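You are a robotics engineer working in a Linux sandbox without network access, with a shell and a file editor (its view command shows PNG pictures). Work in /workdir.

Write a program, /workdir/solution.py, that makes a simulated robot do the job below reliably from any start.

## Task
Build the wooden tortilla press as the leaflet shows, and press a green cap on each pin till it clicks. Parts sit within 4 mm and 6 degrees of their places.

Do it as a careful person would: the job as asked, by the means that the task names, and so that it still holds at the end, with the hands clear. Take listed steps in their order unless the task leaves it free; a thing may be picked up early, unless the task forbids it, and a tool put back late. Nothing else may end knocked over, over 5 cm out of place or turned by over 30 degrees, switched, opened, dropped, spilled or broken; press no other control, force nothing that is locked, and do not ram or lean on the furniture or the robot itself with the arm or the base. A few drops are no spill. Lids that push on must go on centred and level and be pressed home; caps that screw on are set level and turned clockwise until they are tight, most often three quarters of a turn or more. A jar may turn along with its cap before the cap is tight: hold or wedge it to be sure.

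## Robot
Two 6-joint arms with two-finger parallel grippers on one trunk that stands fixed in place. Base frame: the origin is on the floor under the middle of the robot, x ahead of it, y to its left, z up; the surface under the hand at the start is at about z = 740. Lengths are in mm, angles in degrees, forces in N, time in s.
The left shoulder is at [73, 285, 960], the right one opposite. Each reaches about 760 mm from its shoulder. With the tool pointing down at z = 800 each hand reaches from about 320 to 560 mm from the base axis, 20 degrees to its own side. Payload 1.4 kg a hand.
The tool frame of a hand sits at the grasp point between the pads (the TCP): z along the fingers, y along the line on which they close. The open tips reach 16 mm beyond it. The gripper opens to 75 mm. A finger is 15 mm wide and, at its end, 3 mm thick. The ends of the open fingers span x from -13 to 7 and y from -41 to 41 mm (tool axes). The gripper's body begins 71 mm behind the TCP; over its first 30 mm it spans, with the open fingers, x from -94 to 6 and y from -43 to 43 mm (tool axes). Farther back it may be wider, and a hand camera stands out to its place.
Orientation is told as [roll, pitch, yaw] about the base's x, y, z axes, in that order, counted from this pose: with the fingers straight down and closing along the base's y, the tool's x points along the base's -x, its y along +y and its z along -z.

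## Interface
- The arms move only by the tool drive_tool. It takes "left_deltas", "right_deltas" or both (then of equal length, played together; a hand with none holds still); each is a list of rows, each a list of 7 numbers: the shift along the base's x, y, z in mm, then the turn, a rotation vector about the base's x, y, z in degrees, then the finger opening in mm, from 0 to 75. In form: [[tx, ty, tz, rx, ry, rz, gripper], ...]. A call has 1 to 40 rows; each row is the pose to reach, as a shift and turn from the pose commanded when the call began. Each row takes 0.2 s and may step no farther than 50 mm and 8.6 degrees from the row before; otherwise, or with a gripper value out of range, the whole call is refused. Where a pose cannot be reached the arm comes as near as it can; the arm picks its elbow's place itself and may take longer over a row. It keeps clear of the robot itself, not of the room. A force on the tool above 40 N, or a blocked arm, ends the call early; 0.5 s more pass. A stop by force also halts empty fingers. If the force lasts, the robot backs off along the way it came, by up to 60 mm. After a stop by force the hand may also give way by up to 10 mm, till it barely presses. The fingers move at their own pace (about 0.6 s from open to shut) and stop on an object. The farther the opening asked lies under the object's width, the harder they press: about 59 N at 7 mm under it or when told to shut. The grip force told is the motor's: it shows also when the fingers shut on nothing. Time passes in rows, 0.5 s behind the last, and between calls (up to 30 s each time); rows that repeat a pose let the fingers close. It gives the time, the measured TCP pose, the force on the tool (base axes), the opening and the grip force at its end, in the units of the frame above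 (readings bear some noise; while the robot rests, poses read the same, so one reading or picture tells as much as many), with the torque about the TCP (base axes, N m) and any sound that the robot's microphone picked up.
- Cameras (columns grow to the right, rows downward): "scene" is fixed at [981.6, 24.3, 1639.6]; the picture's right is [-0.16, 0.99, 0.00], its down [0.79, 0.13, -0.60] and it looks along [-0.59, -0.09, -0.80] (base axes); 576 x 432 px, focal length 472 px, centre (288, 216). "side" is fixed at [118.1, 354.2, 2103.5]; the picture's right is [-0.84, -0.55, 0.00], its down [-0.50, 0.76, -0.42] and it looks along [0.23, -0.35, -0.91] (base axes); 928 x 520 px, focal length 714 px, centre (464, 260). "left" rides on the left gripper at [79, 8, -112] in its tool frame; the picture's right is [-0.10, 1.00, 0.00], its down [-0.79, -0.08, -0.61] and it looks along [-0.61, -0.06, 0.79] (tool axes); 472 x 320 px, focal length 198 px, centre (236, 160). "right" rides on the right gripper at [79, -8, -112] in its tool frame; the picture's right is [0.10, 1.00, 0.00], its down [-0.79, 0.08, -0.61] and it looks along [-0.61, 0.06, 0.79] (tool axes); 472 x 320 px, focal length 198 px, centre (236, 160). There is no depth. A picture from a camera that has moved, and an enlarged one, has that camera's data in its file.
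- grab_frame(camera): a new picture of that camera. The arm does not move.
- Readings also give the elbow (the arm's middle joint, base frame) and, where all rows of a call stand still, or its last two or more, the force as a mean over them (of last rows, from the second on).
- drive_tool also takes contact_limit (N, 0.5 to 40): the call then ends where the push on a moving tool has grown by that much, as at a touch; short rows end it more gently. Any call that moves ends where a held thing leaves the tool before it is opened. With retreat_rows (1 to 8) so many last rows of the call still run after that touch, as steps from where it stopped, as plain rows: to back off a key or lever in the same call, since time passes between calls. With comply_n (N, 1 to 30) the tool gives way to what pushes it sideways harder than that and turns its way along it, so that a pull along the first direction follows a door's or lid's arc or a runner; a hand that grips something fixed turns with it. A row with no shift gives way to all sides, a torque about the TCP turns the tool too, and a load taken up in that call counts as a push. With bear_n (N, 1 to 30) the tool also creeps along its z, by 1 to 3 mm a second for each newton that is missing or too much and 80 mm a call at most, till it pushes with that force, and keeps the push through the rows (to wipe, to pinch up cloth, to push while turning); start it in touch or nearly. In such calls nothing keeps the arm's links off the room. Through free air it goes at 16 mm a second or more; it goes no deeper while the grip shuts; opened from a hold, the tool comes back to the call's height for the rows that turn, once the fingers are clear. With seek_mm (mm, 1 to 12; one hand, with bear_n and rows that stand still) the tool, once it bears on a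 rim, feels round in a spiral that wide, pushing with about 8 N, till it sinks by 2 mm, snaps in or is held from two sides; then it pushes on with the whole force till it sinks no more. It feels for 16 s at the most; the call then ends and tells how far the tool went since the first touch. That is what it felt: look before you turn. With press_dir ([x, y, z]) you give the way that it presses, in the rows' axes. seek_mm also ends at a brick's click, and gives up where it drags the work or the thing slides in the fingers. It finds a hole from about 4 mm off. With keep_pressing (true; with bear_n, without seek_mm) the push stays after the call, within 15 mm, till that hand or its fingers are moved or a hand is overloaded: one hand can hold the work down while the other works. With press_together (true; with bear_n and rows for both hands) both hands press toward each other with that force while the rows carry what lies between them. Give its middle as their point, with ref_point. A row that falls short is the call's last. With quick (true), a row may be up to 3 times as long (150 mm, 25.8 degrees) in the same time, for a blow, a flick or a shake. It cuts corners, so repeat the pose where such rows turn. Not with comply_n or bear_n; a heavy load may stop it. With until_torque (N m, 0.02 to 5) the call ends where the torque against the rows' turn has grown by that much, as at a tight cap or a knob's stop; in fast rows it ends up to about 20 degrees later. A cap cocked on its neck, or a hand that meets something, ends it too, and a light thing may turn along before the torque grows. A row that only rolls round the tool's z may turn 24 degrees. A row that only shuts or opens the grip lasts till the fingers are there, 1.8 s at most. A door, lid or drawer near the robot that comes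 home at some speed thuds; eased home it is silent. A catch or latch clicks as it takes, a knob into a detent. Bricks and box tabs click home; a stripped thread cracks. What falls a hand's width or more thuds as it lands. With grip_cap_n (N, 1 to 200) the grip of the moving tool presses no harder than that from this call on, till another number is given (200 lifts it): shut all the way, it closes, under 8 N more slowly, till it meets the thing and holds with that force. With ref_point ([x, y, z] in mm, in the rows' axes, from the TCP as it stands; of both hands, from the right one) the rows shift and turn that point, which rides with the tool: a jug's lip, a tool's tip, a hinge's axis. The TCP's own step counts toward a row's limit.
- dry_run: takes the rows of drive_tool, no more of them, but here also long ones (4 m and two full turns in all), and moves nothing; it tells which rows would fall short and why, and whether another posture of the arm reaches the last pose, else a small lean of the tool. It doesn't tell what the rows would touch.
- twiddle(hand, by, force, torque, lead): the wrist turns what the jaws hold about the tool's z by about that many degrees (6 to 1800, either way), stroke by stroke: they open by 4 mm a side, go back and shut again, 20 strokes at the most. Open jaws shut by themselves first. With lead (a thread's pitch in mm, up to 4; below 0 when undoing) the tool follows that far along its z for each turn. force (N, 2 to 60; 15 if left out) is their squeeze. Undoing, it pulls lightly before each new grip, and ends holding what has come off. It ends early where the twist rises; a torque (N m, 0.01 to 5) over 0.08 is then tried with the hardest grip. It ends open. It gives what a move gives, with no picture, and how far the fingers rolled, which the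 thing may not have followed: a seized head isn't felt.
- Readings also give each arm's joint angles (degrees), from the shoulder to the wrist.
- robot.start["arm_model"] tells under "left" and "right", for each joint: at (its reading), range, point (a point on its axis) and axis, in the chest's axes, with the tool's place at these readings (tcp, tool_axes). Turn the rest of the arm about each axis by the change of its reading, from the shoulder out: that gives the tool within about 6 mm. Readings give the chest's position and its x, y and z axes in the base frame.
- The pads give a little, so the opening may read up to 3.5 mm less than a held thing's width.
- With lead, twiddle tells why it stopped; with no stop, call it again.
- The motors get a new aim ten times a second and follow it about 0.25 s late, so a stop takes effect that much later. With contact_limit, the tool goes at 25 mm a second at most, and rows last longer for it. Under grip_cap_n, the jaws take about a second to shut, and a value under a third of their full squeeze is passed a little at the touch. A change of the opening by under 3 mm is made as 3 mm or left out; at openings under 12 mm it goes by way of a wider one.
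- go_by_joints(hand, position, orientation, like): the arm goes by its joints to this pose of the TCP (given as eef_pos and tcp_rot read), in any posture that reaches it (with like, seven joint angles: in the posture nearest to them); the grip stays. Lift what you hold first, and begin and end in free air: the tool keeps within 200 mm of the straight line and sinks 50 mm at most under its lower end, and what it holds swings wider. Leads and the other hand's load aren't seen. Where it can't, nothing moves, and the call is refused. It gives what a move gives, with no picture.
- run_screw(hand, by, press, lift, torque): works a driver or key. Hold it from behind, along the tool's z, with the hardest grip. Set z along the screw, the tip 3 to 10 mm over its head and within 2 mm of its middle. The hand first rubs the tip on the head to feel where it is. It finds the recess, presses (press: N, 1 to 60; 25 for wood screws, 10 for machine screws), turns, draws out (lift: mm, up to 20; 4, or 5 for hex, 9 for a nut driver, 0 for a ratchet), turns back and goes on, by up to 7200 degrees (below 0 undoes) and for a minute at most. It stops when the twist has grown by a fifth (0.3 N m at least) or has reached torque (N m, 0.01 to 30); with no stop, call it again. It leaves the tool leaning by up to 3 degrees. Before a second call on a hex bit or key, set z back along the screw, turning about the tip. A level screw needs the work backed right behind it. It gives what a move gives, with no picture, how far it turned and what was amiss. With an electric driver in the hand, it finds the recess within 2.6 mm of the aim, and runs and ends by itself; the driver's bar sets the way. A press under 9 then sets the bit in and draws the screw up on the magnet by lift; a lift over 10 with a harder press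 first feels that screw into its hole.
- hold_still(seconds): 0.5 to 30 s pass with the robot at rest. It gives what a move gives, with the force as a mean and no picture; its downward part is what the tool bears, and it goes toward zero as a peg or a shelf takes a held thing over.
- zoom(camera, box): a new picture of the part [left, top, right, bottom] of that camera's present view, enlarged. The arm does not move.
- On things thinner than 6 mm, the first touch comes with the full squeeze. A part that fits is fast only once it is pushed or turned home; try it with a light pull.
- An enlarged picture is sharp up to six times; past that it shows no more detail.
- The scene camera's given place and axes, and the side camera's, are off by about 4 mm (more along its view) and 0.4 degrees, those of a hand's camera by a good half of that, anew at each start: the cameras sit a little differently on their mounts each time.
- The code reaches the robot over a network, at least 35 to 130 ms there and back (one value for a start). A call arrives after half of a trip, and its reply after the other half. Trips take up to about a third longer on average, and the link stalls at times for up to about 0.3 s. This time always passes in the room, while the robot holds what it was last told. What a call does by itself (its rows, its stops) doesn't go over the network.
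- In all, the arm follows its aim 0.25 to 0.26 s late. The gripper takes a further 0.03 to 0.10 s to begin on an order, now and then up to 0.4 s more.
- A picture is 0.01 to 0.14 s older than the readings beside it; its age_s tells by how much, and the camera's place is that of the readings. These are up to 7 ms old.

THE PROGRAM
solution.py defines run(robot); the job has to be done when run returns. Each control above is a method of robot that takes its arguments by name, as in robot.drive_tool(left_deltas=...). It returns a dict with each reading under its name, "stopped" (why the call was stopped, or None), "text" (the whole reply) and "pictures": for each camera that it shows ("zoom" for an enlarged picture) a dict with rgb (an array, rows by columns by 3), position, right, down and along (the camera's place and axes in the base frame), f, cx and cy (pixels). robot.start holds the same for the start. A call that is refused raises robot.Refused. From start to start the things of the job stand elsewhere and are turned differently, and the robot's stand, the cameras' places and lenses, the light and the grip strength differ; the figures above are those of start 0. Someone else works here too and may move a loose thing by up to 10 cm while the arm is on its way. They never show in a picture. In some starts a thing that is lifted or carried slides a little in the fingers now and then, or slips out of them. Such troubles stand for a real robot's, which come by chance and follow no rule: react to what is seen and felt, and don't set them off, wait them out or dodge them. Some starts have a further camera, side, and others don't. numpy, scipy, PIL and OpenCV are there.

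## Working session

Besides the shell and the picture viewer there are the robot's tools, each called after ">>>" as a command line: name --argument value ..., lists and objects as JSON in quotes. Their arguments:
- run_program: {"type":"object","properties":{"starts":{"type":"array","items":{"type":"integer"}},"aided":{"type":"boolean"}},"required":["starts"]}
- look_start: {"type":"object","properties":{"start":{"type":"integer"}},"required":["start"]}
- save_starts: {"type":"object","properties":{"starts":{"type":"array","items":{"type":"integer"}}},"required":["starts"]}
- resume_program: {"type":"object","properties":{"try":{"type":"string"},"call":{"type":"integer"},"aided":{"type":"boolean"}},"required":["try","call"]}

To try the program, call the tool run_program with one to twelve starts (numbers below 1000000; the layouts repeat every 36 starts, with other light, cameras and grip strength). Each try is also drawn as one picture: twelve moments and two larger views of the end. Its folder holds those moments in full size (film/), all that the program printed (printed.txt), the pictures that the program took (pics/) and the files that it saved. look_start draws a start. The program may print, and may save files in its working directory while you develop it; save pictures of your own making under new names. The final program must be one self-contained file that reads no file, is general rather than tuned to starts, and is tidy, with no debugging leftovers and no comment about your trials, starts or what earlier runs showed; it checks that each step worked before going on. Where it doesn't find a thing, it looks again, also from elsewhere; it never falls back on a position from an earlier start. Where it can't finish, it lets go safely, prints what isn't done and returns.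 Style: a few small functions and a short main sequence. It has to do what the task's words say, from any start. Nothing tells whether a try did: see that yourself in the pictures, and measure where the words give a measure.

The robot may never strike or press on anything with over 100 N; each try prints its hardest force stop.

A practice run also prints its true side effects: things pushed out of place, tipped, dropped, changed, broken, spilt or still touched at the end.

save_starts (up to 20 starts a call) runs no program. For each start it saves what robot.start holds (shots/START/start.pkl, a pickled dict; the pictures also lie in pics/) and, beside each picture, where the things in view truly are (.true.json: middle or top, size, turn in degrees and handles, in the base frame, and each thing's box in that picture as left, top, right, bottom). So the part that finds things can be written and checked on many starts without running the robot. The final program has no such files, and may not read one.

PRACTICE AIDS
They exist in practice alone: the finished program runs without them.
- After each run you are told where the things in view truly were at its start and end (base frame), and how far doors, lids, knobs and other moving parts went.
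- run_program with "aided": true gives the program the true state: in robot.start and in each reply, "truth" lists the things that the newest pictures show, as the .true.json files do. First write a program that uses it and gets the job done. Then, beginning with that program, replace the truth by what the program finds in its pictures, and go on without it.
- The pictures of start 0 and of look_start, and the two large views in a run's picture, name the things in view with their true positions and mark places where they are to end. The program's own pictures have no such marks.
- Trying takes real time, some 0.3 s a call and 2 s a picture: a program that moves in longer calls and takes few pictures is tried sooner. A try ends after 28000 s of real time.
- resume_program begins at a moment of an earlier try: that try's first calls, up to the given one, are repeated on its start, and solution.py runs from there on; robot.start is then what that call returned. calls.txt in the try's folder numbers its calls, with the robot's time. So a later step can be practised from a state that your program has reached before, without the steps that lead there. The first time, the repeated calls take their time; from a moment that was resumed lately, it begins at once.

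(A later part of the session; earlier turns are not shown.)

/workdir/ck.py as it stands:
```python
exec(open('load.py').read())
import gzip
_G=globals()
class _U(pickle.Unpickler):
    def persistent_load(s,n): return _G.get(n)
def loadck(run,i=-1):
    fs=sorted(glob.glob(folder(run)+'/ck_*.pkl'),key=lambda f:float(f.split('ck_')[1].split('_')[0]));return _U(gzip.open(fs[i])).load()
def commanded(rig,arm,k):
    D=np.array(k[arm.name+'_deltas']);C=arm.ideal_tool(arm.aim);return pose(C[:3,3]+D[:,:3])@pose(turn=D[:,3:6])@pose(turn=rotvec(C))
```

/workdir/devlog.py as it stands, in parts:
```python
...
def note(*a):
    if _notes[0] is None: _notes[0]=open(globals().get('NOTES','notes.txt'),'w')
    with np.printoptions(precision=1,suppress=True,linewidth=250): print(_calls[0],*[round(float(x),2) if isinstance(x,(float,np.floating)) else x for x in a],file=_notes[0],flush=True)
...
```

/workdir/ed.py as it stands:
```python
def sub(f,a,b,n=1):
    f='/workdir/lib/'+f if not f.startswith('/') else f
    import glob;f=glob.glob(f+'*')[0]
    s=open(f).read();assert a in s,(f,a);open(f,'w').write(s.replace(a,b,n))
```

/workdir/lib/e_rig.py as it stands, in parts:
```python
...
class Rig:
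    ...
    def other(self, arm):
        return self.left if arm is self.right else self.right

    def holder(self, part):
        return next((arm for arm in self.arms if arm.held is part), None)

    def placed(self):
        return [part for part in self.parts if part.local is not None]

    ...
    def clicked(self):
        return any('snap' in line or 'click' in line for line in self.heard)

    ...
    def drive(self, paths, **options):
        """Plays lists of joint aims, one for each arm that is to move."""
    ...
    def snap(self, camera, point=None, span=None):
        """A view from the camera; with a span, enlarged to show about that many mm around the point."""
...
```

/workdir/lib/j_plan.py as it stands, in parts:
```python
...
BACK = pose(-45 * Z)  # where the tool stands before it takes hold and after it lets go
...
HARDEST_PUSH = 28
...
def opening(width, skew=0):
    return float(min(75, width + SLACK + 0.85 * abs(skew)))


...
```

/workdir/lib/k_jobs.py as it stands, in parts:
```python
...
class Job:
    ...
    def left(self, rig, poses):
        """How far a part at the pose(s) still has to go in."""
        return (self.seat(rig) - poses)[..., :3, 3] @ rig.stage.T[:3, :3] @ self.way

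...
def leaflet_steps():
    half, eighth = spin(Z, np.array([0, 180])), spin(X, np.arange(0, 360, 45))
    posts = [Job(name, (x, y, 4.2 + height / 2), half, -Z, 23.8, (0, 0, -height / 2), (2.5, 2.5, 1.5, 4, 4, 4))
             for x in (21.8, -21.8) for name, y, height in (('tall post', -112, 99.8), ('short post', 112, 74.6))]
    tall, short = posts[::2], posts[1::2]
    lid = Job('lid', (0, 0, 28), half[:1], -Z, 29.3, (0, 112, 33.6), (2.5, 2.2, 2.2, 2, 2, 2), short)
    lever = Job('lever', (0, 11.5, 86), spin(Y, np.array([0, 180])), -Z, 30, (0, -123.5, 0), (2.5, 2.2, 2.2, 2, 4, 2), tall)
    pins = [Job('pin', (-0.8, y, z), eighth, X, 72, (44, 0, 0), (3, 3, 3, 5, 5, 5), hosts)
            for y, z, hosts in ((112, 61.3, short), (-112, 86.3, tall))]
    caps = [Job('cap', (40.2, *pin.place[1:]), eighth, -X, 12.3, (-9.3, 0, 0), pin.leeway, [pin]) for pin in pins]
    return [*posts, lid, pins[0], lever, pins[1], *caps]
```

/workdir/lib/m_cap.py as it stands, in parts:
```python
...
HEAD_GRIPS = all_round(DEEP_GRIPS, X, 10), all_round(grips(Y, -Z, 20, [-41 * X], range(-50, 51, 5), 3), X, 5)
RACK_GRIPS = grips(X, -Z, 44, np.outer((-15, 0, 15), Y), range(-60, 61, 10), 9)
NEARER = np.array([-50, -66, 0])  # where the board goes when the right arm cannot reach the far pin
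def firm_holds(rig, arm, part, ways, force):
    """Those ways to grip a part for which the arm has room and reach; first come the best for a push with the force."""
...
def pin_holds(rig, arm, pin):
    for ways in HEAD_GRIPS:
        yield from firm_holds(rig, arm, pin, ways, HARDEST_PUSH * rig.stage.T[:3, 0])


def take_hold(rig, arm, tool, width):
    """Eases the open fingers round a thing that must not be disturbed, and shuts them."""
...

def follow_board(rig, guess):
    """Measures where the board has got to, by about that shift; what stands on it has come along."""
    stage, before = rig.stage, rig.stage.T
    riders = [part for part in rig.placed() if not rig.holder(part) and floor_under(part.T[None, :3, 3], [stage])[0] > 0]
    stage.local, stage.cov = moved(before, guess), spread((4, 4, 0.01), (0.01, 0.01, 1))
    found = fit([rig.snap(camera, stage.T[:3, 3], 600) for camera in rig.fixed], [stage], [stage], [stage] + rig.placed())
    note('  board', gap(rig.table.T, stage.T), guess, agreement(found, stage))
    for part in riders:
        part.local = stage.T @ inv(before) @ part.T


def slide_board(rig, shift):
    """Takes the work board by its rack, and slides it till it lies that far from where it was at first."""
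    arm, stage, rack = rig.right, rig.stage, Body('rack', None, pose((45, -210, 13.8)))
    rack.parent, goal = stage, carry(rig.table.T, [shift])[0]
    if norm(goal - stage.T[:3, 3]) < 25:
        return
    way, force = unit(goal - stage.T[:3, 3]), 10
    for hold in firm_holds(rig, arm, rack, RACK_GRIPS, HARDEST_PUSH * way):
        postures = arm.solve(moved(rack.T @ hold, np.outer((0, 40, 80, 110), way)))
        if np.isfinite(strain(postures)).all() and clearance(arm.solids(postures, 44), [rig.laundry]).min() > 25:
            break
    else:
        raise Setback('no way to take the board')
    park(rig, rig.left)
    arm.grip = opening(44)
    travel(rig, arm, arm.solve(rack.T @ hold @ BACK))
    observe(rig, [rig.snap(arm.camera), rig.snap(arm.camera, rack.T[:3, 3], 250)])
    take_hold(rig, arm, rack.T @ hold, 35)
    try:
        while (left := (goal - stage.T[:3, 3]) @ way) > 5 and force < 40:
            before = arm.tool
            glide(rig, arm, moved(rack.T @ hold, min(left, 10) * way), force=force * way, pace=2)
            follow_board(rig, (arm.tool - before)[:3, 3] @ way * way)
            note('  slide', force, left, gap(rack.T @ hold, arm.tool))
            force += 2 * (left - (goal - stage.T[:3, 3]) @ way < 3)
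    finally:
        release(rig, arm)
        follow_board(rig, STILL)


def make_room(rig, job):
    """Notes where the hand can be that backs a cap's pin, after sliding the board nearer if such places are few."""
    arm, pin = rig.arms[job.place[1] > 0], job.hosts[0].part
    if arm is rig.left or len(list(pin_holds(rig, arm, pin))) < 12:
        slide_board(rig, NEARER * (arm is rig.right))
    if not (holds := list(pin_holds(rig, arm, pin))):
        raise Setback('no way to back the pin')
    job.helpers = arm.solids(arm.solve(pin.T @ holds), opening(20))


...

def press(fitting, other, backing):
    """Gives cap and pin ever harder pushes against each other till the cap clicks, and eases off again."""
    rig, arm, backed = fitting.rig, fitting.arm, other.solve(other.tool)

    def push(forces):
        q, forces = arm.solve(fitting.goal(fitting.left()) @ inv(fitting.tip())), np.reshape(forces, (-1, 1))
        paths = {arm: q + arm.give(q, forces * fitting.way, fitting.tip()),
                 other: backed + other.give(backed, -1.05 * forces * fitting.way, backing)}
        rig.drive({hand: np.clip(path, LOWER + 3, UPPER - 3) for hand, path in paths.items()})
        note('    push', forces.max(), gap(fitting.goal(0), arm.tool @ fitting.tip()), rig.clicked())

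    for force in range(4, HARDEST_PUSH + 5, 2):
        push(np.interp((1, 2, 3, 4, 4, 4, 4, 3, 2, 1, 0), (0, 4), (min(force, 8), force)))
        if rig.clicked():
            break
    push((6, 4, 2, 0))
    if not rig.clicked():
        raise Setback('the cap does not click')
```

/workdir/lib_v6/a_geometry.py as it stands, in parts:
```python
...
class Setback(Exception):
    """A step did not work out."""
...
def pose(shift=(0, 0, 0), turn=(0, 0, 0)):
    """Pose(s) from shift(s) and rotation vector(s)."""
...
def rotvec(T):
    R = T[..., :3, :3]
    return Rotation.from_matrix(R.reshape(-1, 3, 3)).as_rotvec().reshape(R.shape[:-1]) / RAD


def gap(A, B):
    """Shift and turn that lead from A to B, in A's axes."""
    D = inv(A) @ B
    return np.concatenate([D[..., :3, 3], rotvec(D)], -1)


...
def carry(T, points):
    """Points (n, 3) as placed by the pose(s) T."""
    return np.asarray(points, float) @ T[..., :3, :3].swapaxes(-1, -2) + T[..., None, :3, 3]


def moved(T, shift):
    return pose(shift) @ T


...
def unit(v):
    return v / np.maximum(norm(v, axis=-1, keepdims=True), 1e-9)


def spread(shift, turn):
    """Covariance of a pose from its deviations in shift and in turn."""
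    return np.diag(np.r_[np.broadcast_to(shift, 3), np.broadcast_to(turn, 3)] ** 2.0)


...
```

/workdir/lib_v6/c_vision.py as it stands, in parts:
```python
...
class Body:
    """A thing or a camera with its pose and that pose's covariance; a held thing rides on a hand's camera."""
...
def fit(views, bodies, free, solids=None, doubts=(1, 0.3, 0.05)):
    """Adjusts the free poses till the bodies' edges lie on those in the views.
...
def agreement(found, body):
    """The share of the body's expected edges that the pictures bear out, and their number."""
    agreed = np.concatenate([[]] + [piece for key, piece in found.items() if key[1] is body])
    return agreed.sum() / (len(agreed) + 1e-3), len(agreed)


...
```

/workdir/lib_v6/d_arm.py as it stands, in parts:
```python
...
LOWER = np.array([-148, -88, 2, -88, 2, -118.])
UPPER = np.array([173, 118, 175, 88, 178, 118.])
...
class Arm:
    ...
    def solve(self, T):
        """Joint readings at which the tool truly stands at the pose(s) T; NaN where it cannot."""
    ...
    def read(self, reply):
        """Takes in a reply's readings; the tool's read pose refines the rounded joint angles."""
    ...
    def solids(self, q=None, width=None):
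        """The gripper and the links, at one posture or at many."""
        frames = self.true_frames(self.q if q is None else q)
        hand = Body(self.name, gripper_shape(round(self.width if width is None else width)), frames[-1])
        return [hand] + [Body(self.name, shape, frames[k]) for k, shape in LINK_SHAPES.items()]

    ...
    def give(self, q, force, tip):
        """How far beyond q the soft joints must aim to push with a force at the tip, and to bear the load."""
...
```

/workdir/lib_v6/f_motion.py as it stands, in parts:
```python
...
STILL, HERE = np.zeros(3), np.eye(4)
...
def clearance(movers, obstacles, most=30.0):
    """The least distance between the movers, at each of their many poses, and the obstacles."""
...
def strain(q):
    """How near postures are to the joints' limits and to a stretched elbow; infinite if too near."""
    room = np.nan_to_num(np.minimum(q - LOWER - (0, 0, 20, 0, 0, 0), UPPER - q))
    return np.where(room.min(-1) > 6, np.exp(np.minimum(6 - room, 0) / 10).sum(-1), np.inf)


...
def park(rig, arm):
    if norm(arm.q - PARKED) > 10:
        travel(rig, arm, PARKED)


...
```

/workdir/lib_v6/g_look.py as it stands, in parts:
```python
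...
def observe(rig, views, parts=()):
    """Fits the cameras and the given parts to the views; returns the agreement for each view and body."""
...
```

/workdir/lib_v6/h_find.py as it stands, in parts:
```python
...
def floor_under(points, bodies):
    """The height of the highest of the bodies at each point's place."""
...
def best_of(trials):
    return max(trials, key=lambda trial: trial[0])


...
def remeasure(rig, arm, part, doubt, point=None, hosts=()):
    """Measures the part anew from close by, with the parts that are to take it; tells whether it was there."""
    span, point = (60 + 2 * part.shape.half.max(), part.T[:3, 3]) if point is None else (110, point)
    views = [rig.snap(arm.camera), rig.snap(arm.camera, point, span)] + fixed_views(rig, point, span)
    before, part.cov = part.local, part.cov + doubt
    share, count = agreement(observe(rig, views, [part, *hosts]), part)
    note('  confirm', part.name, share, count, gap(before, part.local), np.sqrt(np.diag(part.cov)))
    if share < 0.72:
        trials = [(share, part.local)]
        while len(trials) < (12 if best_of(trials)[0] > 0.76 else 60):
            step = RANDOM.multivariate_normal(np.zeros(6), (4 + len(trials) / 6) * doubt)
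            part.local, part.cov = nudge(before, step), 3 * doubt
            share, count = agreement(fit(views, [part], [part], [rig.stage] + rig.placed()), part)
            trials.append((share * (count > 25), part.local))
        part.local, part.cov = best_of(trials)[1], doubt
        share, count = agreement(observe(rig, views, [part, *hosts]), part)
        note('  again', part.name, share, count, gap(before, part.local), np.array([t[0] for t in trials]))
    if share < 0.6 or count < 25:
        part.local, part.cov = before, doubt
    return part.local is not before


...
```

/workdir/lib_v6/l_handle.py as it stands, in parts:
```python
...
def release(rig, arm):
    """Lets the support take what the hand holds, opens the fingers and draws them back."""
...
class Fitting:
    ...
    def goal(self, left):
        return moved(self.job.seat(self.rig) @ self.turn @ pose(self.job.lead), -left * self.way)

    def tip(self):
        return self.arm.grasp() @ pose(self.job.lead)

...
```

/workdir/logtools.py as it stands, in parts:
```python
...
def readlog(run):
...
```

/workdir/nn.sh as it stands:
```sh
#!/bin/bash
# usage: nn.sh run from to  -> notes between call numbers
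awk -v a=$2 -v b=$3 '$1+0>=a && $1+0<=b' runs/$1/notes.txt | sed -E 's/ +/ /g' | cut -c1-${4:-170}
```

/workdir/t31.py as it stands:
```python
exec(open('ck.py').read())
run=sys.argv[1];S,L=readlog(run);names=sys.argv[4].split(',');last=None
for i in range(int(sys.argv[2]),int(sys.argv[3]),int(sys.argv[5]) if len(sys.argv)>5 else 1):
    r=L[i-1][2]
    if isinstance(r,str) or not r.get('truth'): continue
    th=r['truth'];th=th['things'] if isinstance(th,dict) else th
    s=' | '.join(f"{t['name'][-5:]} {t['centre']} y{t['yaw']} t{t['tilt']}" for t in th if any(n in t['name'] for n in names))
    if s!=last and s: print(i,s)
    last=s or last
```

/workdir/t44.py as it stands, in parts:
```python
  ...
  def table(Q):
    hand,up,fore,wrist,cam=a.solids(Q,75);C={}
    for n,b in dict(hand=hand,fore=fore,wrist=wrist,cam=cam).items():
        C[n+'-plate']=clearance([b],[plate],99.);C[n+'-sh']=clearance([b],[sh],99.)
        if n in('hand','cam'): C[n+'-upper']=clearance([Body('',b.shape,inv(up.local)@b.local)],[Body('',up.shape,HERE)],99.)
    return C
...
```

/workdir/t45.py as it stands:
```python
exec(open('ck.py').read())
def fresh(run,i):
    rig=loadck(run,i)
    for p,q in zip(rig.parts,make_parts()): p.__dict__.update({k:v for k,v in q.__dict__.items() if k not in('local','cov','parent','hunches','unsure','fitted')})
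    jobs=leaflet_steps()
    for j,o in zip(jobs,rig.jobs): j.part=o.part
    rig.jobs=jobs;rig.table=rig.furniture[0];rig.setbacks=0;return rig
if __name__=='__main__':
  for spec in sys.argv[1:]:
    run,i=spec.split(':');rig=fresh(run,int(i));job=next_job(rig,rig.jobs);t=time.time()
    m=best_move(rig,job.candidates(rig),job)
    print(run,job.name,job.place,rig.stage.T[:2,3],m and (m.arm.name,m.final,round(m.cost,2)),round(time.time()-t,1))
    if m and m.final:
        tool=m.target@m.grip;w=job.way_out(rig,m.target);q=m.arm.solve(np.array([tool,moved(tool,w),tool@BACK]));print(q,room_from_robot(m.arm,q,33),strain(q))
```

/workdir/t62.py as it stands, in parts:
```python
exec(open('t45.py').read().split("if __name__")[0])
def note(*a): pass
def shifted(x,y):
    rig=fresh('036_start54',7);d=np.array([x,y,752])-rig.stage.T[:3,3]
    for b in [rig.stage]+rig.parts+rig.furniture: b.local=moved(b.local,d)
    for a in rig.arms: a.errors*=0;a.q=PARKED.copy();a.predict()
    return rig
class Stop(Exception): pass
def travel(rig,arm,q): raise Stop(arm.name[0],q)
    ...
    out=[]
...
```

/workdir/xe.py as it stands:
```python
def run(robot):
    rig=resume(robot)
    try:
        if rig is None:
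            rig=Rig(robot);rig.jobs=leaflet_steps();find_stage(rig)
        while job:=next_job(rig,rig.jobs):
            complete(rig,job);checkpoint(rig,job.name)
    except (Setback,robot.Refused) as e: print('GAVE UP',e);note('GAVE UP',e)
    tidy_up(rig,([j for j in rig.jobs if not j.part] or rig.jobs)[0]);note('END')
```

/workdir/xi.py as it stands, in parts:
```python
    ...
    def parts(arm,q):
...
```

View /workdir/runs/043_start54/film.png

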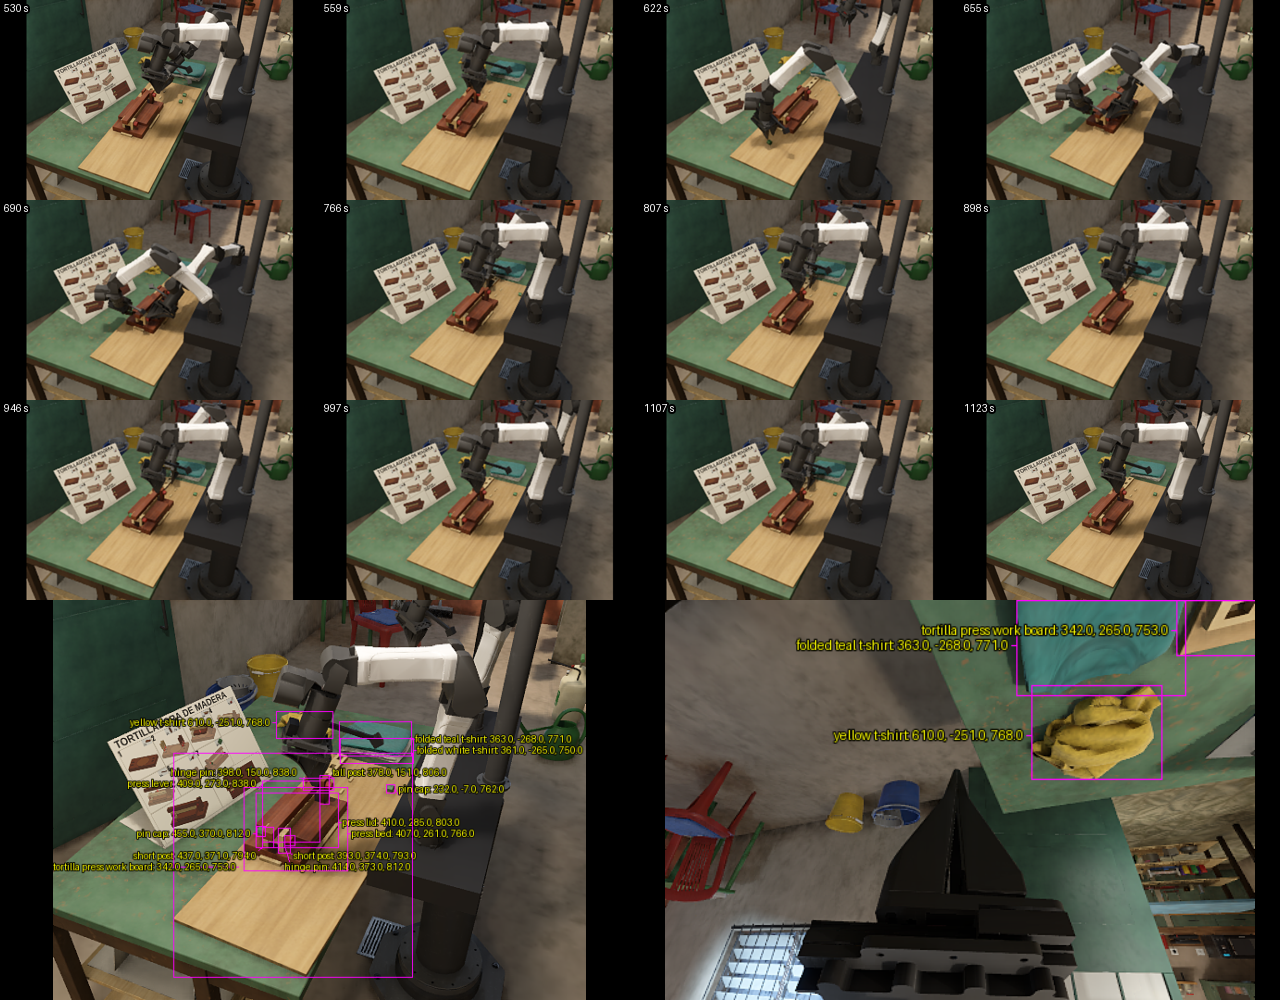

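```bash
cd /workdir && ./nn.sh 043_start54 606 646 420 | sed 's/np.float64//'; python3 t31.py 043_start54 178 215 'bed'; python3 - <<'E'
from logtools import *
S,L=readlog('043_start54')
np.set_printoptions(precision=1,suppress=True,linewidth=200)
for i in range(178,200):
    n,k,r=L[i]
    if n in('drive_tool','go_by_joints'): print(i+432,n,r if isinstance(r,str) else (r['right_eef_pos'],r['right_force'],r['right_joint angles'],len(k.get('right_deltas',[])),np.array(k.get('right_deltas',[[0]])[-1])))
E
```

```text
611 width 35.7 [-0.9 0.3 0.2 0. 0. 1.1]
614 board [-52.2 -60.7 -0. -0. -0. -6.3] [2.1 2.4 0. ] ((0.7307277129784193), 1107)
614 slide 10 79.93 [-3.9 -1.3 1.4 -0.5 0.6 0.6]
617 board [-52.3 -60.7 -0. -0. -0. -6.3] [0.6 0.6 0. ] ((0.7274091240454247), 1087)
617 slide 12 80.08 [-4.3 -2.2 1.5 -0.4 0.5 0.6]
620 board [-52.3 -60.6 -0. -0. -0. -6.3] [0.5 0.5 0. ] ((0.7218463288721038), 1093)
620 slide 14 80.1 [-4.9 -2.6 1.6 -0.3 0.4 0.5]
623 board [-52.2 -60.5 -0. -0. -0. -6.3] [0.5 0.5 0. ] ((0.7350194290374189), 1103)
623 slide 16 80.03 [-5.3 -2.9 1.7 -0.2 0.3 0.5]
624 STOPPED stopped in row 5 (right hand): the arm was blocked; the commanded pose is now the measured one ['time: 773.2', "right joints allow a turn about the tool's z of: [160.0, -70.0]", 'stops so far: 1', 'stopped in row 5 (right hand): the arm was blocked; the commanded pose is now the measured one']
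630 board [-48.3 -57.6 -0. -0. -0. -6.4] [0. 0. 0.] ((0.2857955776304248), 1144)
630 SETBACK stopped in row 5 (right hand): the arm was blocked; the commanded pose is now the measured one
630 JOB cap (40.2, -112, 86.3) 1
644 width 0.0 [-9.9 -5.6 -1.6 0.1 -0.5 -0.7]
644 SETBACK the fingers missed their hold
644 JOB cap (40.2, -112, 86.3) 2
178 s bed [390.0, 245.0, 766.0] y-96.0 t0
193 s bed [407.0, 260.0, 766.0] y-94.0 t0
610 drive_tool ([411.6, 25.6, 772.9], [0.9, -1.0, -0.6], [36.2, 42.7, 0.0, 100.5, 8.1, 61.6, -38.8], 4, array([-7.2,  2.3,  7.4,  0.4,  1.3, -0.2, 57. ]))
611 drive_tool ([410.8, 25.8, 772.8], [-1.4, -2.0, 1.0], [36.2, 42.7, 0.0, 100.4, 8.3, 61.4, -38.8], 4, array([ 0.,  0.,  0., -0.,  0., -0.,  0.]))
612 drive_tool ([413.2, 27.9, 773.9], [-16.6, -14.8, 4.5], [36.4, 43.4, 0.0, 98.5, 10.3, 61.6, -39.6], 9, array([ 56.5,  45. ,  40.1,   8.6, -14. ,   3.3,   0. ]))
615 drive_tool ([414.1, 28.3, 774.0], [-16.8, -16.1, 5.1], [36.4, 43.4, 0.0, 98.4, 10.2, 61.6, -39.5], 6, array([15.2, 10.4, 17.8,  3.2, -4.1, -0.2,  0. ]))
618 drive_tool ([414.6, 28.8, 774.3], [-19.5, -17.9, 5.3], [36.4, 43.4, 0.0, 98.3, 10.1, 61.6, -39.5], 5, array([ 7.9,  7.6, 13. ,  1.9, -3. ,  0.5,  0. ]))
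621 drive_tool ([415.1, 29.3, 774.6], [-18.1, -19.8, 3.7], [36.4, 43.5, 0.0, 98.3, 10.0, 61.6, -39.5], 5, array([ 7.8,  6.9, 13.4,  1.9, -2.8,  0.3,  0. ]))
624 drive_tool ([436.2, 42.6, 772.6], [0.3, 0.0, -0.1], [36.3, 45.7, 0.0, 96.9, 4.1, 61.7, -40.8], 5, array([ 7.3,  6.7, 14.1,  1.9, -2.9,  0.5,  0. ]))
625 go_by_joints ([436.0, 42.0, 772.1], [0.3, 0.4, 0.2], [36.2, 45.7, 0.0, 96.9, 4.2, 61.7, -40.8], 0, array([0]))
626 drive_tool ([435.9, 42.0, 772.1], [2.9, 0.9, 0.0], [36.3, 45.7, 0.0, 97.0, 4.2, 61.7, -40.8], 2, array([-0.2, -0.6, -0.5, -0.1,  0.1, -0. ,  0. ]))
627 drive_tool ([435.9, 41.9, 772.1], [0.9, 0.4, 0.0], [36.2, 45.7, 0.0, 97.0, 4.2, 61.7, -40.8], 4, array([ 0. ,  0. ,  0. , -0. ,  0. ,  0. , 49.4]))
628 drive_tool ([431.3, 12.5, 804.9], [4.7, 3.9, -3.2], [33.4, 37.7, 0.0, 102.3, 7.8, 60.2, -43.5], 11, array([ -7.5, -33.1,  41.2,   0.6,  -0.1,   0.6,  49.4]))
631 drive_tool ([410.3, -18.7, 806.0], [3.7, 2.8, -2.4], [31.3, 34.3, 0.0, 105.6, 14.2, 59.2, -44.8], 5, array([-20.1, -29.4,   1.7,  -2.5,   4.5,  -0.9,  57. ]))
```

```bash
cd /workdir && grep -l "blocked" runs/*/notes.txt; cat > t69.py <<'E'
exec(open('ck.py').read())
# aim offsets per call, from the deltas
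for run in sys.argv[1:]:
    S,L=readlog(run);aim={};worst=[]
    def P(r,h):
        T=pose(r[h+'_eef_pos']);T[:3,:3]=Rotation.from_euler('xyz',r[h+'_tcp_rot'],degrees=True).as_matrix()*(-1,1,-1);return T
    for h in('left','right'): aim[h]=P(S,h)
    for i,(n,k,r) in enumerate(L):
        if isinstance(r,str) or 'left_eef_pos' not in r: continue
        for h in aim:
            if n=='go_by_joints' and k['hand']==h: aim[h]=P(r,h)
            if n=='drive_tool' and h+'_deltas' in k:
                D=np.array(k[h+'_deltas']);C=aim[h];A=pose(C[:3,3]+D[:,:3])@pose(turn=D[:,3:6])@pose(turn=rotvec(C));aim[h]=A[-1]
                g=gap(P(r,h),A);moving=norm(gap(P(r,h),C)[:3])
                if r['stopped']: print(run,i,h,r['stopped'][:60],norm(g[:,:3],axis=1).round(),norm(g[:,3:],axis=1).round());aim[h]=P(r,h)
                elif len(D) in(5,6,11,12,13,14,15,16) and norm(g[-1,:3])>25: worst.append((round(norm(g[:,:3],axis=1).max()),round(norm(g[:,3:],axis=1).max()),round(norm(g[-1,:3])),i,len(D)))
    print(run,sorted(worst)[-5:])
E
python3 t69.py 043_start54 042_start54 036_start55 036_start57 036_start58 036_start59 031_start22 031_start23 2>&1 | cut -c1-220
```

```text
runs/026_start45/notes.txt
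runs/026_start47/notes.txt
runs/026_start77/notes.txt
runs/027_start47/notes.txt
runs/031_start22/notes.txt
runs/036_start58/notes.txt
runs/043_start54/notes.txt
043_start54 192 right stopped in row 5 (right hand): the arm was blocked; the comm [133. 133. 134. 134. 135.] [26. 26. 27. 27. 27.]
043_start54 [(106, 16, 69, 156, 11), (121, 26, 121, 186, 5), (124, 19, 69, 157, 11), (136, 29, 136, 189, 5), (142, 22, 69, 158, 11)]
042_start54 [(70, 16, 70, 179, 6), (72, 16, 72, 182, 6), (72, 17, 72, 164, 6), (73, 15, 73, 161, 6), (77, 17, 77, 185, 5)]
036_start55 []
036_start57 [(94, 28, 36, 588, 11), (99, 29, 35, 652, 11), (102, 19, 44, 586, 11), (114, 22, 45, 587, 11), (125, 24, 44, 588, 11)]
036_start58 266 right stopped in row 10 (right hand): the arm was blocked; the com [26. 57. 61. 65. 70. 75. 80. 85. 91. 93.] [ 8. 13. 13. 13. 13. 13. 13. 13. 13. 13.]
036_start58 [(85, 23, 40, 641, 11), (90, 16, 39, 641, 11), (92, 25, 39, 642, 11), (93, 17, 44, 583, 11), (100, 18, 39, 642, 11)]
036_start59 [(64, 19, 33, 640, 11), (66, 14, 29, 641, 11), (71, 22, 33, 641, 11), (74, 15, 29, 642, 11), (78, 24, 32, 642, 11)]
031_start22 426 right stopped in row 10 (right hand): the arm was blocked; the com [25. 55. 59. 63. 68. 73. 79. 84. 89. 92.] [ 7. 12. 12. 12. 12. 12. 12. 12. 12. 12.]
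031_start22 748 left stopped in row 6 (left hand): the arm was blocked; the comma [115.  80.  58.  32.  10.  37.] [12. 10. 10.  9.  9.  8.]
031_start22 1377 left stopped in row 6 (left hand): the force on the tool passed i [ 56.  77.  98. 120. 120. 120. 120.  98.  77.  56.  34.] [11. 14. 18. 21. 21. 21. 21. 18. 14. 11.  8.]
031_start22 1377 right stopped in row 6 (left hand): the force on the tool passed i [ 65.  86. 106. 124. 124. 124. 124. 106.  86.  65.  43.] [18. 24. 30. 37. 37. 37. 37. 30. 24. 18. 12.]
031_start22 [(101, 18, 32, 1375, 11), (107, 20, 45, 1225, 11), (107, 31, 40, 1375, 11), (109, 20, 32, 1376, 11), (115, 34, 41, 1376, 11)]
031_start23 [(105, 29, 40, 634, 11), (111, 22, 54, 631, 11), (126, 25, 54, 632, 11), (140, 28, 54, 633, 11), (154, 31, 54, 634, 11)]
```

```bash
cd /workdir && python3 - <<'E'
from ed import sub
s=open('lib/m_cap.py').read()
a=s.index("    try:\n        while (left");b=s.index("def make_room")
s=s[:a]+'''    while (left := (goal - stage.T[:3, 3]) @ way) > 6 and force < HARDEST_PUSH:
        before = arm.tool
        try:
            push(rig, pulse(force), (arm, arm.solve(moved(rack.T @ hold, 8 * way)), way, HERE))
        finally:
            follow_board(rig, (arm.tool - before)[:3, 3] * (1, 1, 0))
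        note('  slide', force, left, gap(rack.T @ hold, arm.tool))
        force += left - (goal - stage.T[:3, 3]) @ way < 5
    release(rig, arm)
    follow_board(rig, STILL)


'''+s[b:]
a=s.index("def press(")
s=s[:a]+'''def press(fitting, other, backing):
    """Gives cap and pin ever harder pushes against each other till the cap clicks, and eases off again."""
    rig, arm, backer = fitting.rig, fitting.arm, (other, other.solve(other.tool), -1.05 * fitting.way, backing)

    def squeeze(forces):
        push(rig, forces, (arm, arm.solve(fitting.goal(fitting.left()) @ inv(fitting.tip())), fitting.way, fitting.tip()), backer)
        note('    push', max(forces), gap(fitting.goal(0), arm.tool @ fitting.tip()), rig.clicked())

    for force in range(4, HARDEST_PUSH + 5, 2):
        squeeze(pulse(force))
        if rig.clicked():
            break
    squeeze((6, 4, 2, 0))
    if not rig.clicked():
        raise Setback('the cap does not click')


'''
s=s.replace('''def follow_board(''','''def pulse(force):
    return np.interp((1, 2, 3, 4, 4, 4, 4, 3, 2, 1, 0), (0, 4), (min(force, 8), force))


def push(rig, forces, *hands):
    """Has the hands, each given by its arm, posture, way to push and tip, push with one force after the other."""
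    aims = {arm: q + arm.give(q, np.outer(forces, way), tip) for arm, q, way, tip in hands}
    rig.drive({arm: np.clip(path, LOWER + 3, UPPER - 3) for arm, path in aims.items()})


def follow_board(''').replace("spread((4, 4, 0.01), (0.01, 0.01, 1))","spread((7, 7, 0.01), (0.01, 0.01, 1.5))")
open('lib/m_cap.py','w').write(s)
sub('h_f', """    if share < 0.72:
""", """    hidden = count < 25 and arm.held is part
    if share < 0.72 and not hidden:
""")
sub('h_f', "    return part.local is not before", "    return hidden or part.local is not before")
sub('h_f', "tells whether it was there.", "tells whether it is there.")
E
./build.sh xe.py devlog.py
```

```text
1952 solution.py
```

>>> resume_program --try "036_start54" --call 431 --aided true

```text
start 54: the program ran to its end; ended at 806 s after 208 calls; force stops 0; side effects: none; picture: runs/044_start54/film.png
truly, at the start (base frame, mm): short post middle [618.0, -101.0, 747.0], turned 87.0 degrees; short post middle [310.0, 298.0, 789.0], turned 95.0 degrees; tall post middle [237.0, 136.0, 802.0], turned 178.0 degrees; tall post middle [292.0, 200.0, 802.0], turned -69.0 degrees; press lid middle [427.0, 590.0, 775.0], turned -90.0 degrees; press lever middle [261.0, 372.0, 764.0], turned 94.0 degrees; hinge pin middle [385.0, 95.0, 762.0], turned -90.0 degrees; hinge pin middle [385.0, 25.0, 762.0], turned -90.0 degrees; pin cap middle [287.0, 95.0, 762.0], turned -90.0 degrees; pin cap middle [287.0, 25.0, 762.0], turned -90.0 degrees; tortilla press work board middle [377.0, 305.0, 753.0], turned -90.0 degrees; press bed middle [442.0, 305.0, 766.0], turned -90.0 degrees; folded teal t-shirt middle [363.0, -268.0, 771.0], turned -89.0 degrees; folded white t-shirt middle [361.0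, -265.0, 750.0], turned -91.0 degrees
truly, at the end (base frame, mm): short post middle [429.0, 416.0, 793.0], turned 95.0 degrees; short post middle [473.0, 420.0, 794.0], turned 95.0 degrees; tall post middle [447.0, 193.0, 806.0], turned -85.0 degrees; tall post middle [491.0, 197.0, 806.0], turned -85.0 degrees; press lid middle [459.0, 330.0, 803.0], turned -85.0 degrees; press lever middle [460.0, 318.0, 838.0], turned -85.0 degrees; hinge pin middle [468.0, 195.0, 838.0], turned -84.0 degrees; hinge pin middle [448.0, 417.0, 812.0], turned -83.0 degrees; pin cap middle [489.0, 422.0, 812.0], turned -83.0 degrees; pin cap middle [328.0, 14.0, 762.0], turned -85.0 degrees; folded teal t-shirt middle [363.0, -268.0, 771.0], turned -89.0 degrees; tortilla press work board middle [395.0, 300.0, 753.0], turned -85.0 degrees; press bed middle [460.0, 306.0, 766.0], turned -85.0 degrees; folded white t-shirt middle [361.0, -265.0, 750.0], turned -91.0 degrees; yellow t-shirt middle [610.0, -251.0, 768.0], its own corners (two of the hem, then the upper outer ends) [[547.0, -233.0, 742.0], [576.0, -320.0, 742.0], [606.0, -347.0, 741.0], [566.0, -169.0, 741.0]], the middle of its top edge [710.0, -272.0, 742.0], 20% lying open
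cap: stopped in row 9 (right hand): the held thing left the tool; the commanded pose is now the measured one
cap: no way to take the board
cap: no way to take the board
cap: no way to take the board
cap: no way to take the board
cap: no way to take the board
cap: no way to take the board
cap: no way to take the board
cap: no way to take the board
cap: no way to take the board
GAVE UP the cap could not be fitted
```

```bash
cd /workdir && cut -c1-150 runs/044_start54/notes.txt | sed -E 's/ +/ /g; s/np.float64//' | grep -v "plan\|confirm\|JOB\|no way"| head -150
```

```text
439 width 35.7 [ 0.4 -0.2 -0.8 0.6 0.5 -0.3]
442 board [ 0.1 0.1 -0. 0. -0. 0. ] [-1.9 -3.7 -0. ] ((0.8756600296562771), 1093)
442 slide 10 82.8 [ 5.3 1.8 -0.8 0.6 0. -0.2]
445 board [ 0.1 0. -0. 0. -0. -0. ] [ 0. -0.2 0. ] ((0.873036765853768), 1096)
445 slide 11 82.92 [ 5.4 1.7 -1. 0.6 -0. -0.2]
448 board [ 0. -0. -0. 0. -0. -0.] [-0.1 -0.1 -0. ] ((0.873680763248019), 1095)
448 slide 12 82.87 [ 5.4 1.8 -1. 0.6 -0. -0.1]
451 board [ 0. -0.1 -0. 0. -0. -0. ] [-0.1 0. -0. ] ((0.8753755007038636), 1096)
451 slide 13 82.81 [ 5.4 1.9 -1. 0.6 -0.1 -0.2]
454 board [-0. -0.1 -0. 0. -0. -0. ] [ 0.1 -0.2 0. ] ((0.8722791600096769), 1096)
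454 slide 14 82.76 [ 5.4 1.8 -1.1 0.6 -0.2 -0.2]
457 board [-0.5 -0.5 -0. 0. -0. -0.1] [-0.8 -0.5 -0. ] ((0.8728482126298285), 1102)
457 slide 15 82.7 [ 5.6 2. -1. 0.6 -0.3 -0.2]
460 board [-0.5 -0.5 -0. 0. -0. -0.1] [ 0. -0.1 -0. ] ((0.872685256423985), 1106)
460 slide 16 82.16 [ 5.7 2. -1. 0.5 -0.3 -0.2]
463 board [-0.5 -0.6 -0. 0. -0. -0.1] [-0.1 -0. 0. ] ((0.8731316787550454), 1097)
463 slide 17 82.14 [ 5.5 2. -1. 0.5 -0.3 -0.2]
466 board [-0.6 -0.7 -0. 0. -0. -0.1] [-0. -0.2 -0. ] ((0.8724742439125923), 1086)
466 slide 18 82.01 [ 5.6 1.9 -1.1 0.6 -0.3 -0.2]
469 board [-0.9 -1. -0. 0. -0. -0.1] [-0.5 -0.3 -0. ] ((0.8703868902343338), 1103)
469 slide 19 81.89 [ 5.6 1.9 -0.9 0.4 -0.2 -0.1]
472 board [-5.8 -6.8 -0. 0. -0. -0.6] [-6.6 -5.6 0. ] ((0.8707030020228139), 1089)
472 slide 20 81.45 [ 4.9 1.9 -1.1 -0.8 1. 0.5]
475 board [-10.1 -11.7 -0. 0. -0. -1. ] [-6. -5.4 -0. ] ((0.8647173730963249), 1086)
475 slide 20 73.93 [ 5.1 1.9 -1.2 -0.8 0.6 0.6]
478 board [-10.2 -11.8 -0. 0. -0. -1.1] [-0.1 -0.9 -0. ] ((0.8651598951430198), 1076)
478 slide 20 67.37 [ 6. 1.8 -1.3 0.2 -0.7 0.1]
481 board [-10.3 -11.9 -0. 0. -0. -1.1] [-0.2 -0. 0. ] ((0.8674894347601377), 1082)
481 slide 21 67.21 [ 5.8 1.9 -1.3 0.2 -0.7 0.1]
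484 board [-12.9 -15.4 -0. 0. -0. -1.3] [-3.5 -3.2 0. ] ((0.8499266013632951), 1091)
484 slide 22 67.06 [ 5.4 1.8 -1.1 -0.7 0.1 0.6]
487 board [-14.9 -17.8 -0. 0. -0. -1.6] [-3. -3.2 -0. ] ((0.8373462304043452), 1074)
487 slide 23 62.77 [ 6. 1.8 -1.3 -0.4 -0.1 0.5]
490 board [-18.1 -21.8 -0. 0. -0. -1.9] [-4.6 -3.5 0. ] ((0.8273157503070808), 1092)
490 slide 24 59.59 [ 5.4 1.9 -1. -0.8 0.4 0.6]
493 board [-18.9 -22.6 -0. 0. -0. -2.1] [-1.5 -1.4 -0. ] ((0.8212043592592819), 1081)
493 slide 24 54.51 [ 5.8 2.2 -1.3 -0.3 -0.3 0.3]
496 board [-29.4 -36.2 -0. 0. -0. -3.1] [-13.4 -13.2 0. ] ((0.7683296372259228), 1128)
496 slide 25 53.39 [ 5.1 1.3 -0.8 -2.3 2.3 1.5]
499 board [-38.5 -47.8 -0. 0. -0. -3.9] [-12.2 -12.2 -0. ] ((0.7285123961153885), 1100)
499 slide 25 36.23 [ 5.5 1.2 -0.7 -2.3 2.3 1.5]
502 board [-48.8 -60.1 -0. 0. -0. -4.8] [-13.9 -13.1 -0. ] ((0.7196000539024265), 1099)
502 slide 25 21.45 [ 6.2 1.3 -0.4 -2.3 2.6 1.5]
507 board [-48.8 -60. -0. 0. -0. -4.8] [0. 0. 0.] ((0.7370883465867369), 1157)
515 arrive [ 0.6 -0.4 -0.3 0.1 -0.2 0.1]
516 width 19.6
540 arrive [-0.7 0.6 -0. -0.4 -0.1 -0.4]
541 width 19.6
546 brace right [ 0.2 0.8 -0.6] [-0. -0.6 -0.8] [ 66. 75.7 38.9 15.1 80.3 -102.1]
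556 width 20.3 [ 1.3 -0.3 -1.3 -0.5 -0.3 0.1]
564 lined up [14.7 -0.2 0.2 -0.2 1. 0.1] [ 0. 0. -0.]
565 step [ 9.1 0.5 -0.1 0.3 2.3 -0.2]
566 step [ 1.9 1. -0.5 0. 0.2 0.1]
566 sideways [-2. -0.5 0.9]
567 push 4.0 [-0.3 0.3 -1.3 -0.2 0.7 0.4] False
568 push 6.0 [-0.9 0.8 -0.8 -0.2 0.7 0.5] False
569 push 8.0 [-1.6 0.9 -0.9 -0.1 0.8 0.6] False
570 push 10.0 [-2. 0.9 -1.3 -0.1 0.6 0.5] False
571 push 12.0 [-2.1 1.1 -1.3 -0.1 0.5 0.4] False
572 TEXT ['heard: snap']
572 push 14.0 [-3.5 -0.2 -1.3 -0.5 0.7 0.6] True
573 push 6 [-0.6 -0.5 -1.2 -0.5 0.1 0.1] True
582 miss cap [-1.9 0.6 -0.8 0. 1.6 0.3]
583 CHECKPOINT cap 734.7
592 width 35.7 [ 0.2 -0.9 -0.7 0.2 -0.3 -0.1]
595 board [-48.7 -60.3 -0. -0. -0. -4.8] [1.1 2.6 0. ] ((0.7360377993146549), 1131)
595 slide 10 77.36 [-2.6 -1.8 0.5 0. 0. -0.1]
598 board [-48.8 -60.2 -0. -0. -0. -4.8] [-0. 0.1 0. ] ((0.734149743592143), 1111)
598 slide 11 77.52 [-2.7 -1.8 0.5 -0. 0.1 -0.1]
601 board [-48.7 -60.2 -0. -0. -0. -4.8] [ 0.1 -0. 0. ] ((0.7377483885291569), 1112)
601 slide 12 77.51 [-2.7 -1.8 0.4 0. 0.1 -0.1]
604 board [-48.7 -60.2 -0. -0. -0. -4.8] [0. 0.1 0. ] ((0.7328083277066633), 1122)
604 slide 13 77.45 [-2.8 -1.7 0.5 -0. 0.1 -0.1]
607 board [-48.6 -60.2 -0. -0. -0. -4.8] [ 0.2 0.1 -0. ] ((0.7329063914503203), 1113)
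607 slide 14 77.38 [-2.7 -1.9 0.6 -0. 0.1 -0.1]
610 board [-48.6 -60.1 -0. -0. -0. -4.8] [0.1 0.1 0. ] ((0.7328125045039201), 1111)
610 slide 15 77.37 [-2.8 -1.9 0.5 0. 0.2 -0.1]
613 board [-48.3 -59.9 -0. -0. -0. -4.8] [ 0.4 0.2 -0. ] ((0.733278942195336), 1123)
613 slide 16 77.28 [-2.7 -1.9 0.6 -0. 0.2 -0.1]
616 board [-48.2 -59.8 -0. -0. -0. -4.8] [-0.1 0.1 0. ] ((0.7322116130910185), 1109)
616 slide 17 76.92 [-2.7 -1.8 0.5 -0. 0.2 -0.1]
619 board [-48.1 -59.6 -0. -0. -0. -4.8] [0.1 0.2 0. ] ((0.727224649250713), 1105)
619 slide 18 76.83 [-2.8 -1.7 0.5 -0. 0.2 -0.1]
622 board [-48.1 -59.6 -0. -0. -0. -4.7] [ 0.1 0.1 -0. ] ((0.7330136389226191), 1107)
622 slide 19 76.64 [-2.8 -1.7 0.5 -0. 0.2 -0.1]
625 board [-48. -59.5 -0. -0. -0. -4.8] [ 0.1 0. -0. ] ((0.7314760260345112), 1109)
625 slide 20 76.56 [-2.8 -1.7 0.5 -0. 0.2 -0. ]
628 board [-34.6 -45.5 -0. -0. -0. -3. ] [18.8 13.6 0. ] ((0.7002462485837994), 1093)
628 slide 21 76.46 [-2.6 0. -1.4 4.1 -2.7 -2.4]
631 board [-21.2 -31.7 -0. -0. -0. -1.1] [20.8 14.8 0. ] ((0.7641458592909548), 1099)
631 slide 21 57.14 [-3. 0.3 -1.7 4.5 -2.4 -2.4]
634 board [ -6.3 -16.7 -0. -0. -0. 1. ] [23.1 16.5 0. ] ((0.7845012839137958), 1151)
634 slide 21 37.98 [-3.9 0.6 -2.7 5.3 -2.5 -3.1]
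635 STOPPED stopped in row 9 (right hand): the held thing left the tool; the commanded pose is now the measured one ['time: 799.0', "right joints allo
638 board [76.3 61.5 -0. -0. -0. 0.9] [79.9 78.7 0. ] ((0.15095945443790884), 1398)
638 SETBACK stopped in row 9 (right hand): the held thing left the tool; the commanded pose is now the measured one
638 GAVE UP the cap could not be fitted
639 END
```

```bash
cd /workdir && python3 - <<'E'
from ed import sub
s=open('lib/m_cap.py').read()
a=s.index("def follow_board(");b=s.index("def make_room")
s=s[:a]+'''def follow_board(rig, most):
    """Measures where the board has got to, by that shift at most; what stands on it has come along."""
    stage, before, trials = rig.stage, rig.stage.T, []
    riders = [part for part in rig.placed() if not rig.holder(part) and floor_under(part.T[None, :3, 3], [stage])[0] > 0]
    views = [rig.snap(camera, before[:3, 3], 600) for camera in rig.fixed]
    for shift in np.linspace(most, STILL, 1 + int(norm(most) / 8)):
        stage.local, stage.cov = moved(before, shift), spread((7, 7, 0.01), (0.01, 0.01, 1.5))
        trials.append((agreement(fit(views, [stage], [stage], [stage] + rig.placed()), stage)[0], stage.local))
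    stage.local = best_of(trials)[1]
    note('  board', gap(rig.table.T, stage.T), most, best_of(trials)[0])
    for part in riders:
        part.local = stage.T @ inv(before) @ part.T


def take_rack(rig, arm, way):
    """Grips the board's rack with the fingers trailing, so that a pull that way keeps them on it; returns the hold."""
    rack = Body('rack', None, rig.stage.T @ pose((45, -210, 13.8)))
    for hold in firm_holds(rig, arm, rack, RACK_GRIPS, HARDEST_PUSH * way):
        tool = rack.T @ hold
        postures = arm.solve(moved(tool, np.outer((0, 40, 80, 110), way)))
        if tool[:3, 2] @ way < -0.2 and np.isfinite(strain(postures)).all():
            if clearance(arm.solids(postures, 44), [rig.laundry]).min() > 25:
                break
    else:
        raise Setback('no way to take the board')
    park(rig, rig.other(arm))
    arm.grip = opening(44)
    travel(rig, arm, arm.solve(tool @ BACK))
    observe(rig, [rig.snap(arm.camera), rig.snap(arm.camera, tool[:3, 3], 250)])
    take_hold(rig, arm, tool, 35)
    return inv(rig.stage.T) @ tool


def slide_board(rig, shift):
    """Draws the work board along in short tugs, till it lies that far from where it was at first."""
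    def to_go():
        return carry(rig.table.T, [shift])[0] - rig.stage.T[:3, 3]

    if norm(to_go()) < 28:
        return
    arm, way, force = rig.arms[int(to_go()[1] < 0)], unit(to_go()), 14
    hold = take_rack(rig, arm, way)
    while (left := to_go() @ way) > 6 and force < HARDEST_PUSH + 6:
        before = arm.tool
        try:
            push(rig, pulse(force), (arm, arm.solve(moved(rig.stage.T @ hold, 8 * way - 2 * Z)), way, HERE))
        finally:
            follow_board(rig, (arm.tool - before)[:3, 3] * (1, 1, 0))
        note('  slide', force, left, gap(rig.stage.T @ hold, arm.tool))
        force += 1.5 * (left - to_go() @ way < 4)
    release(rig, arm)
    follow_board(rig, STILL)


'''+s[b:]
open('lib/m_cap.py','w').write(s)
sub('m_c', """    if arm is rig.left or len(list(pin_holds(rig, arm, pin))) < 12:
        slide_board(rig, NEARER * (arm is rig.right))
""", """    if arm is rig.right and len(list(pin_holds(rig, arm, pin))) < 12:
        slide_board(rig, NEARER)
""")
sub('m_c', "np.outer((-15, 0, 15), Y), range(-60, 61, 10), 9)", "np.outer((-110, -70, -15, 0, 15), Y), range(-60, 61, 10), 10)")
sub('k_j', "pin.leeway, [pin]) for pin in pins]", "pin.leeway, [pin]) for pin in pins[::-1]]")
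E
./build.sh xe.py devlog.py
cat > t64.py <<'E'
exec(open('t62.py').read().rsplit('if __name__',1)[0])
for x,y in ((442,305),(442,255),(492,205),(542,155),(492,255)):
  for s in (1,-1):
    rig=shifted(x,y);way=s*unit(NEARER);arm=rig.arms[int(s>0)]
    if s<0: 
        b=rig.stage.T;rig.stage.local=rig.stage.T@pose(NEARER,(0,0,-4.8))
        for p in rig.parts[1:]: p.local=rig.stage.T@inv(b)@p.local
    rack=Body('rack',None,rig.stage.T@pose((45,-210,13.8)));out=[]
    for h in firm_holds(rig,arm,rack,RACK_GRIPS,28*way):
        q=arm.solve(moved(rack.T@h,np.outer((0,40,80,110),way)))
        if (rack.T@h)[:3,2]@way<-.2 and np.isfinite(strain(q)).all() and clearance(arm.solids(q,44),[rig.laundry]).min()>25: out.append((int(h[1,3]),h[1,2].round(2).item(),h[2,0].round(2).item()))
    print(x,y,s,len(out),out[:4])
E
python3 t64.py
```

```text
1965 solution.py
442 305 1 5 [(-116, 0.5, -0.5), (7, 0.64, -0.64), (-76, 0.5, -0.5), (-115, 0.34, -0.34)]
442 305 -1 3 [(-103, -0.5, -0.5), (-64, -0.34, -0.34), (-104, -0.34, -0.34)]
442 255 1 8 [(-116, 0.5, -0.5), (7, 0.64, -0.64), (-115, 0.34, -0.34), (-76, 0.5, -0.5)]
442 255 -1 3 [(-103, -0.5, -0.5), (-64, -0.34, -0.34), (-104, -0.34, -0.34)]
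492 205 1 5 [(-116, 0.5, -0.5), (7, 0.64, -0.64), (-76, 0.5, -0.5), (-21, 0.5, -0.5)]
492 205 -1 0 []
542 155 1 2 [(-16, 0.5, 0.5), (-1, 0.5, 0.5)]
542 155 -1 0 []
492 255 1 3 [(-116, 0.5, -0.5), (-76, 0.5, -0.5), (7, 0.64, -0.64)]
492 255 -1 0 []
```

```bash
cd /workdir && cat > t64.py <<'E'
exec(open('t62.py').read().rsplit('if __name__',1)[0])
for x,y in ((442,305),(442,255),(492,205),(542,155),(492,255)):
  for s in (1,-1):
   for side in (0,1):
    rig=shifted(x,y);way=s*unit(NEARER);arm=rig.arms[side]
    if s<0: 
        b=rig.stage.T;rig.stage.local=rig.stage.T@pose(NEARER,(0,0,-4.8))
        for p in rig.parts[1:]: p.local=rig.stage.T@inv(b)@p.local
    rack=Body('rack',None,rig.stage.T@pose((45,-210,13.8)));out=[]
    for h in firm_holds(rig,arm,rack,RACK_GRIPS,28*way):
        q=arm.solve(moved(rack.T@h,np.outer((0,40,80),way)))
        if (rack.T@h)[:3,2]@way<.05 and np.isfinite(strain(q)).all() and clearance(arm.solids(q,44),[rig.laundry]).min()>25: out.append((int(h[1,3]),h[1,2].round(2).item(),h[1,0].round(2).item()))
    print(x,y,s,arm.name,len(out),out[:5])
E
python3 t64.py
```

```text
442 305 1 left 5 [(18, -0.0, 1.0), (3, -0.0, 1.0), (-11, -0.0, 1.0), (16, 0.17, 0.98), (1, 0.17, 0.98)]
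442 305 1 right 7 [(-116, 0.5, -0.87), (-22, 0.64, -0.77), (-7, 0.64, -0.77), (7, 0.64, -0.77), (-76, 0.5, -0.87)]
442 305 -1 left 11 [(19, -0.17, 0.98), (18, -0.0, 1.0), (4, -0.17, 0.98), (-103, -0.5, 0.87), (3, -0.0, 1.0)]
442 305 -1 right 1 [(-113, -0.0, -1.0)]
442 255 1 left 2 [(18, -0.0, 1.0), (3, -0.0, 1.0)]
442 255 1 right 10 [(-116, 0.5, -0.87), (-22, 0.64, -0.77), (-7, 0.64, -0.77), (7, 0.64, -0.77), (-115, 0.34, -0.94)]
442 255 -1 left 9 [(19, -0.17, 0.98), (4, -0.17, 0.98), (-103, -0.5, 0.87), (-64, -0.34, 0.94), (18, -0.0, 1.0)]
442 255 -1 right 3 [(-111, -0.17, -0.98), (-113, -0.0, -1.0), (-73, -0.0, -1.0)]
492 205 1 left 0 []
492 205 1 right 7 [(-116, 0.5, -0.87), (-22, 0.64, -0.77), (-7, 0.64, -0.77), (7, 0.64, -0.77), (-76, 0.5, -0.87)]
492 205 -1 left 0 []
492 205 -1 right 3 [(-111, -0.17, -0.98), (-113, -0.0, -1.0), (-73, -0.0, -1.0)]
542 155 1 left 0 []
542 155 1 right 2 [(-16, 0.5, 0.87), (-1, 0.5, 0.87)]
542 155 -1 left 0 []
542 155 -1 right 2 [(-113, -0.0, -1.0), (-67, -0.0, 1.0)]
492 255 1 left 0 []
492 255 1 right 5 [(-116, 0.5, -0.87), (-22, 0.64, -0.77), (-7, 0.64, -0.77), (-76, 0.5, -0.87), (7, 0.64, -0.77)]
492 255 -1 left 2 [(19, -0.17, 0.98), (4, -0.17, 0.98)]
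492 255 -1 right 1 [(-113, -0.0, -1.0)]
```

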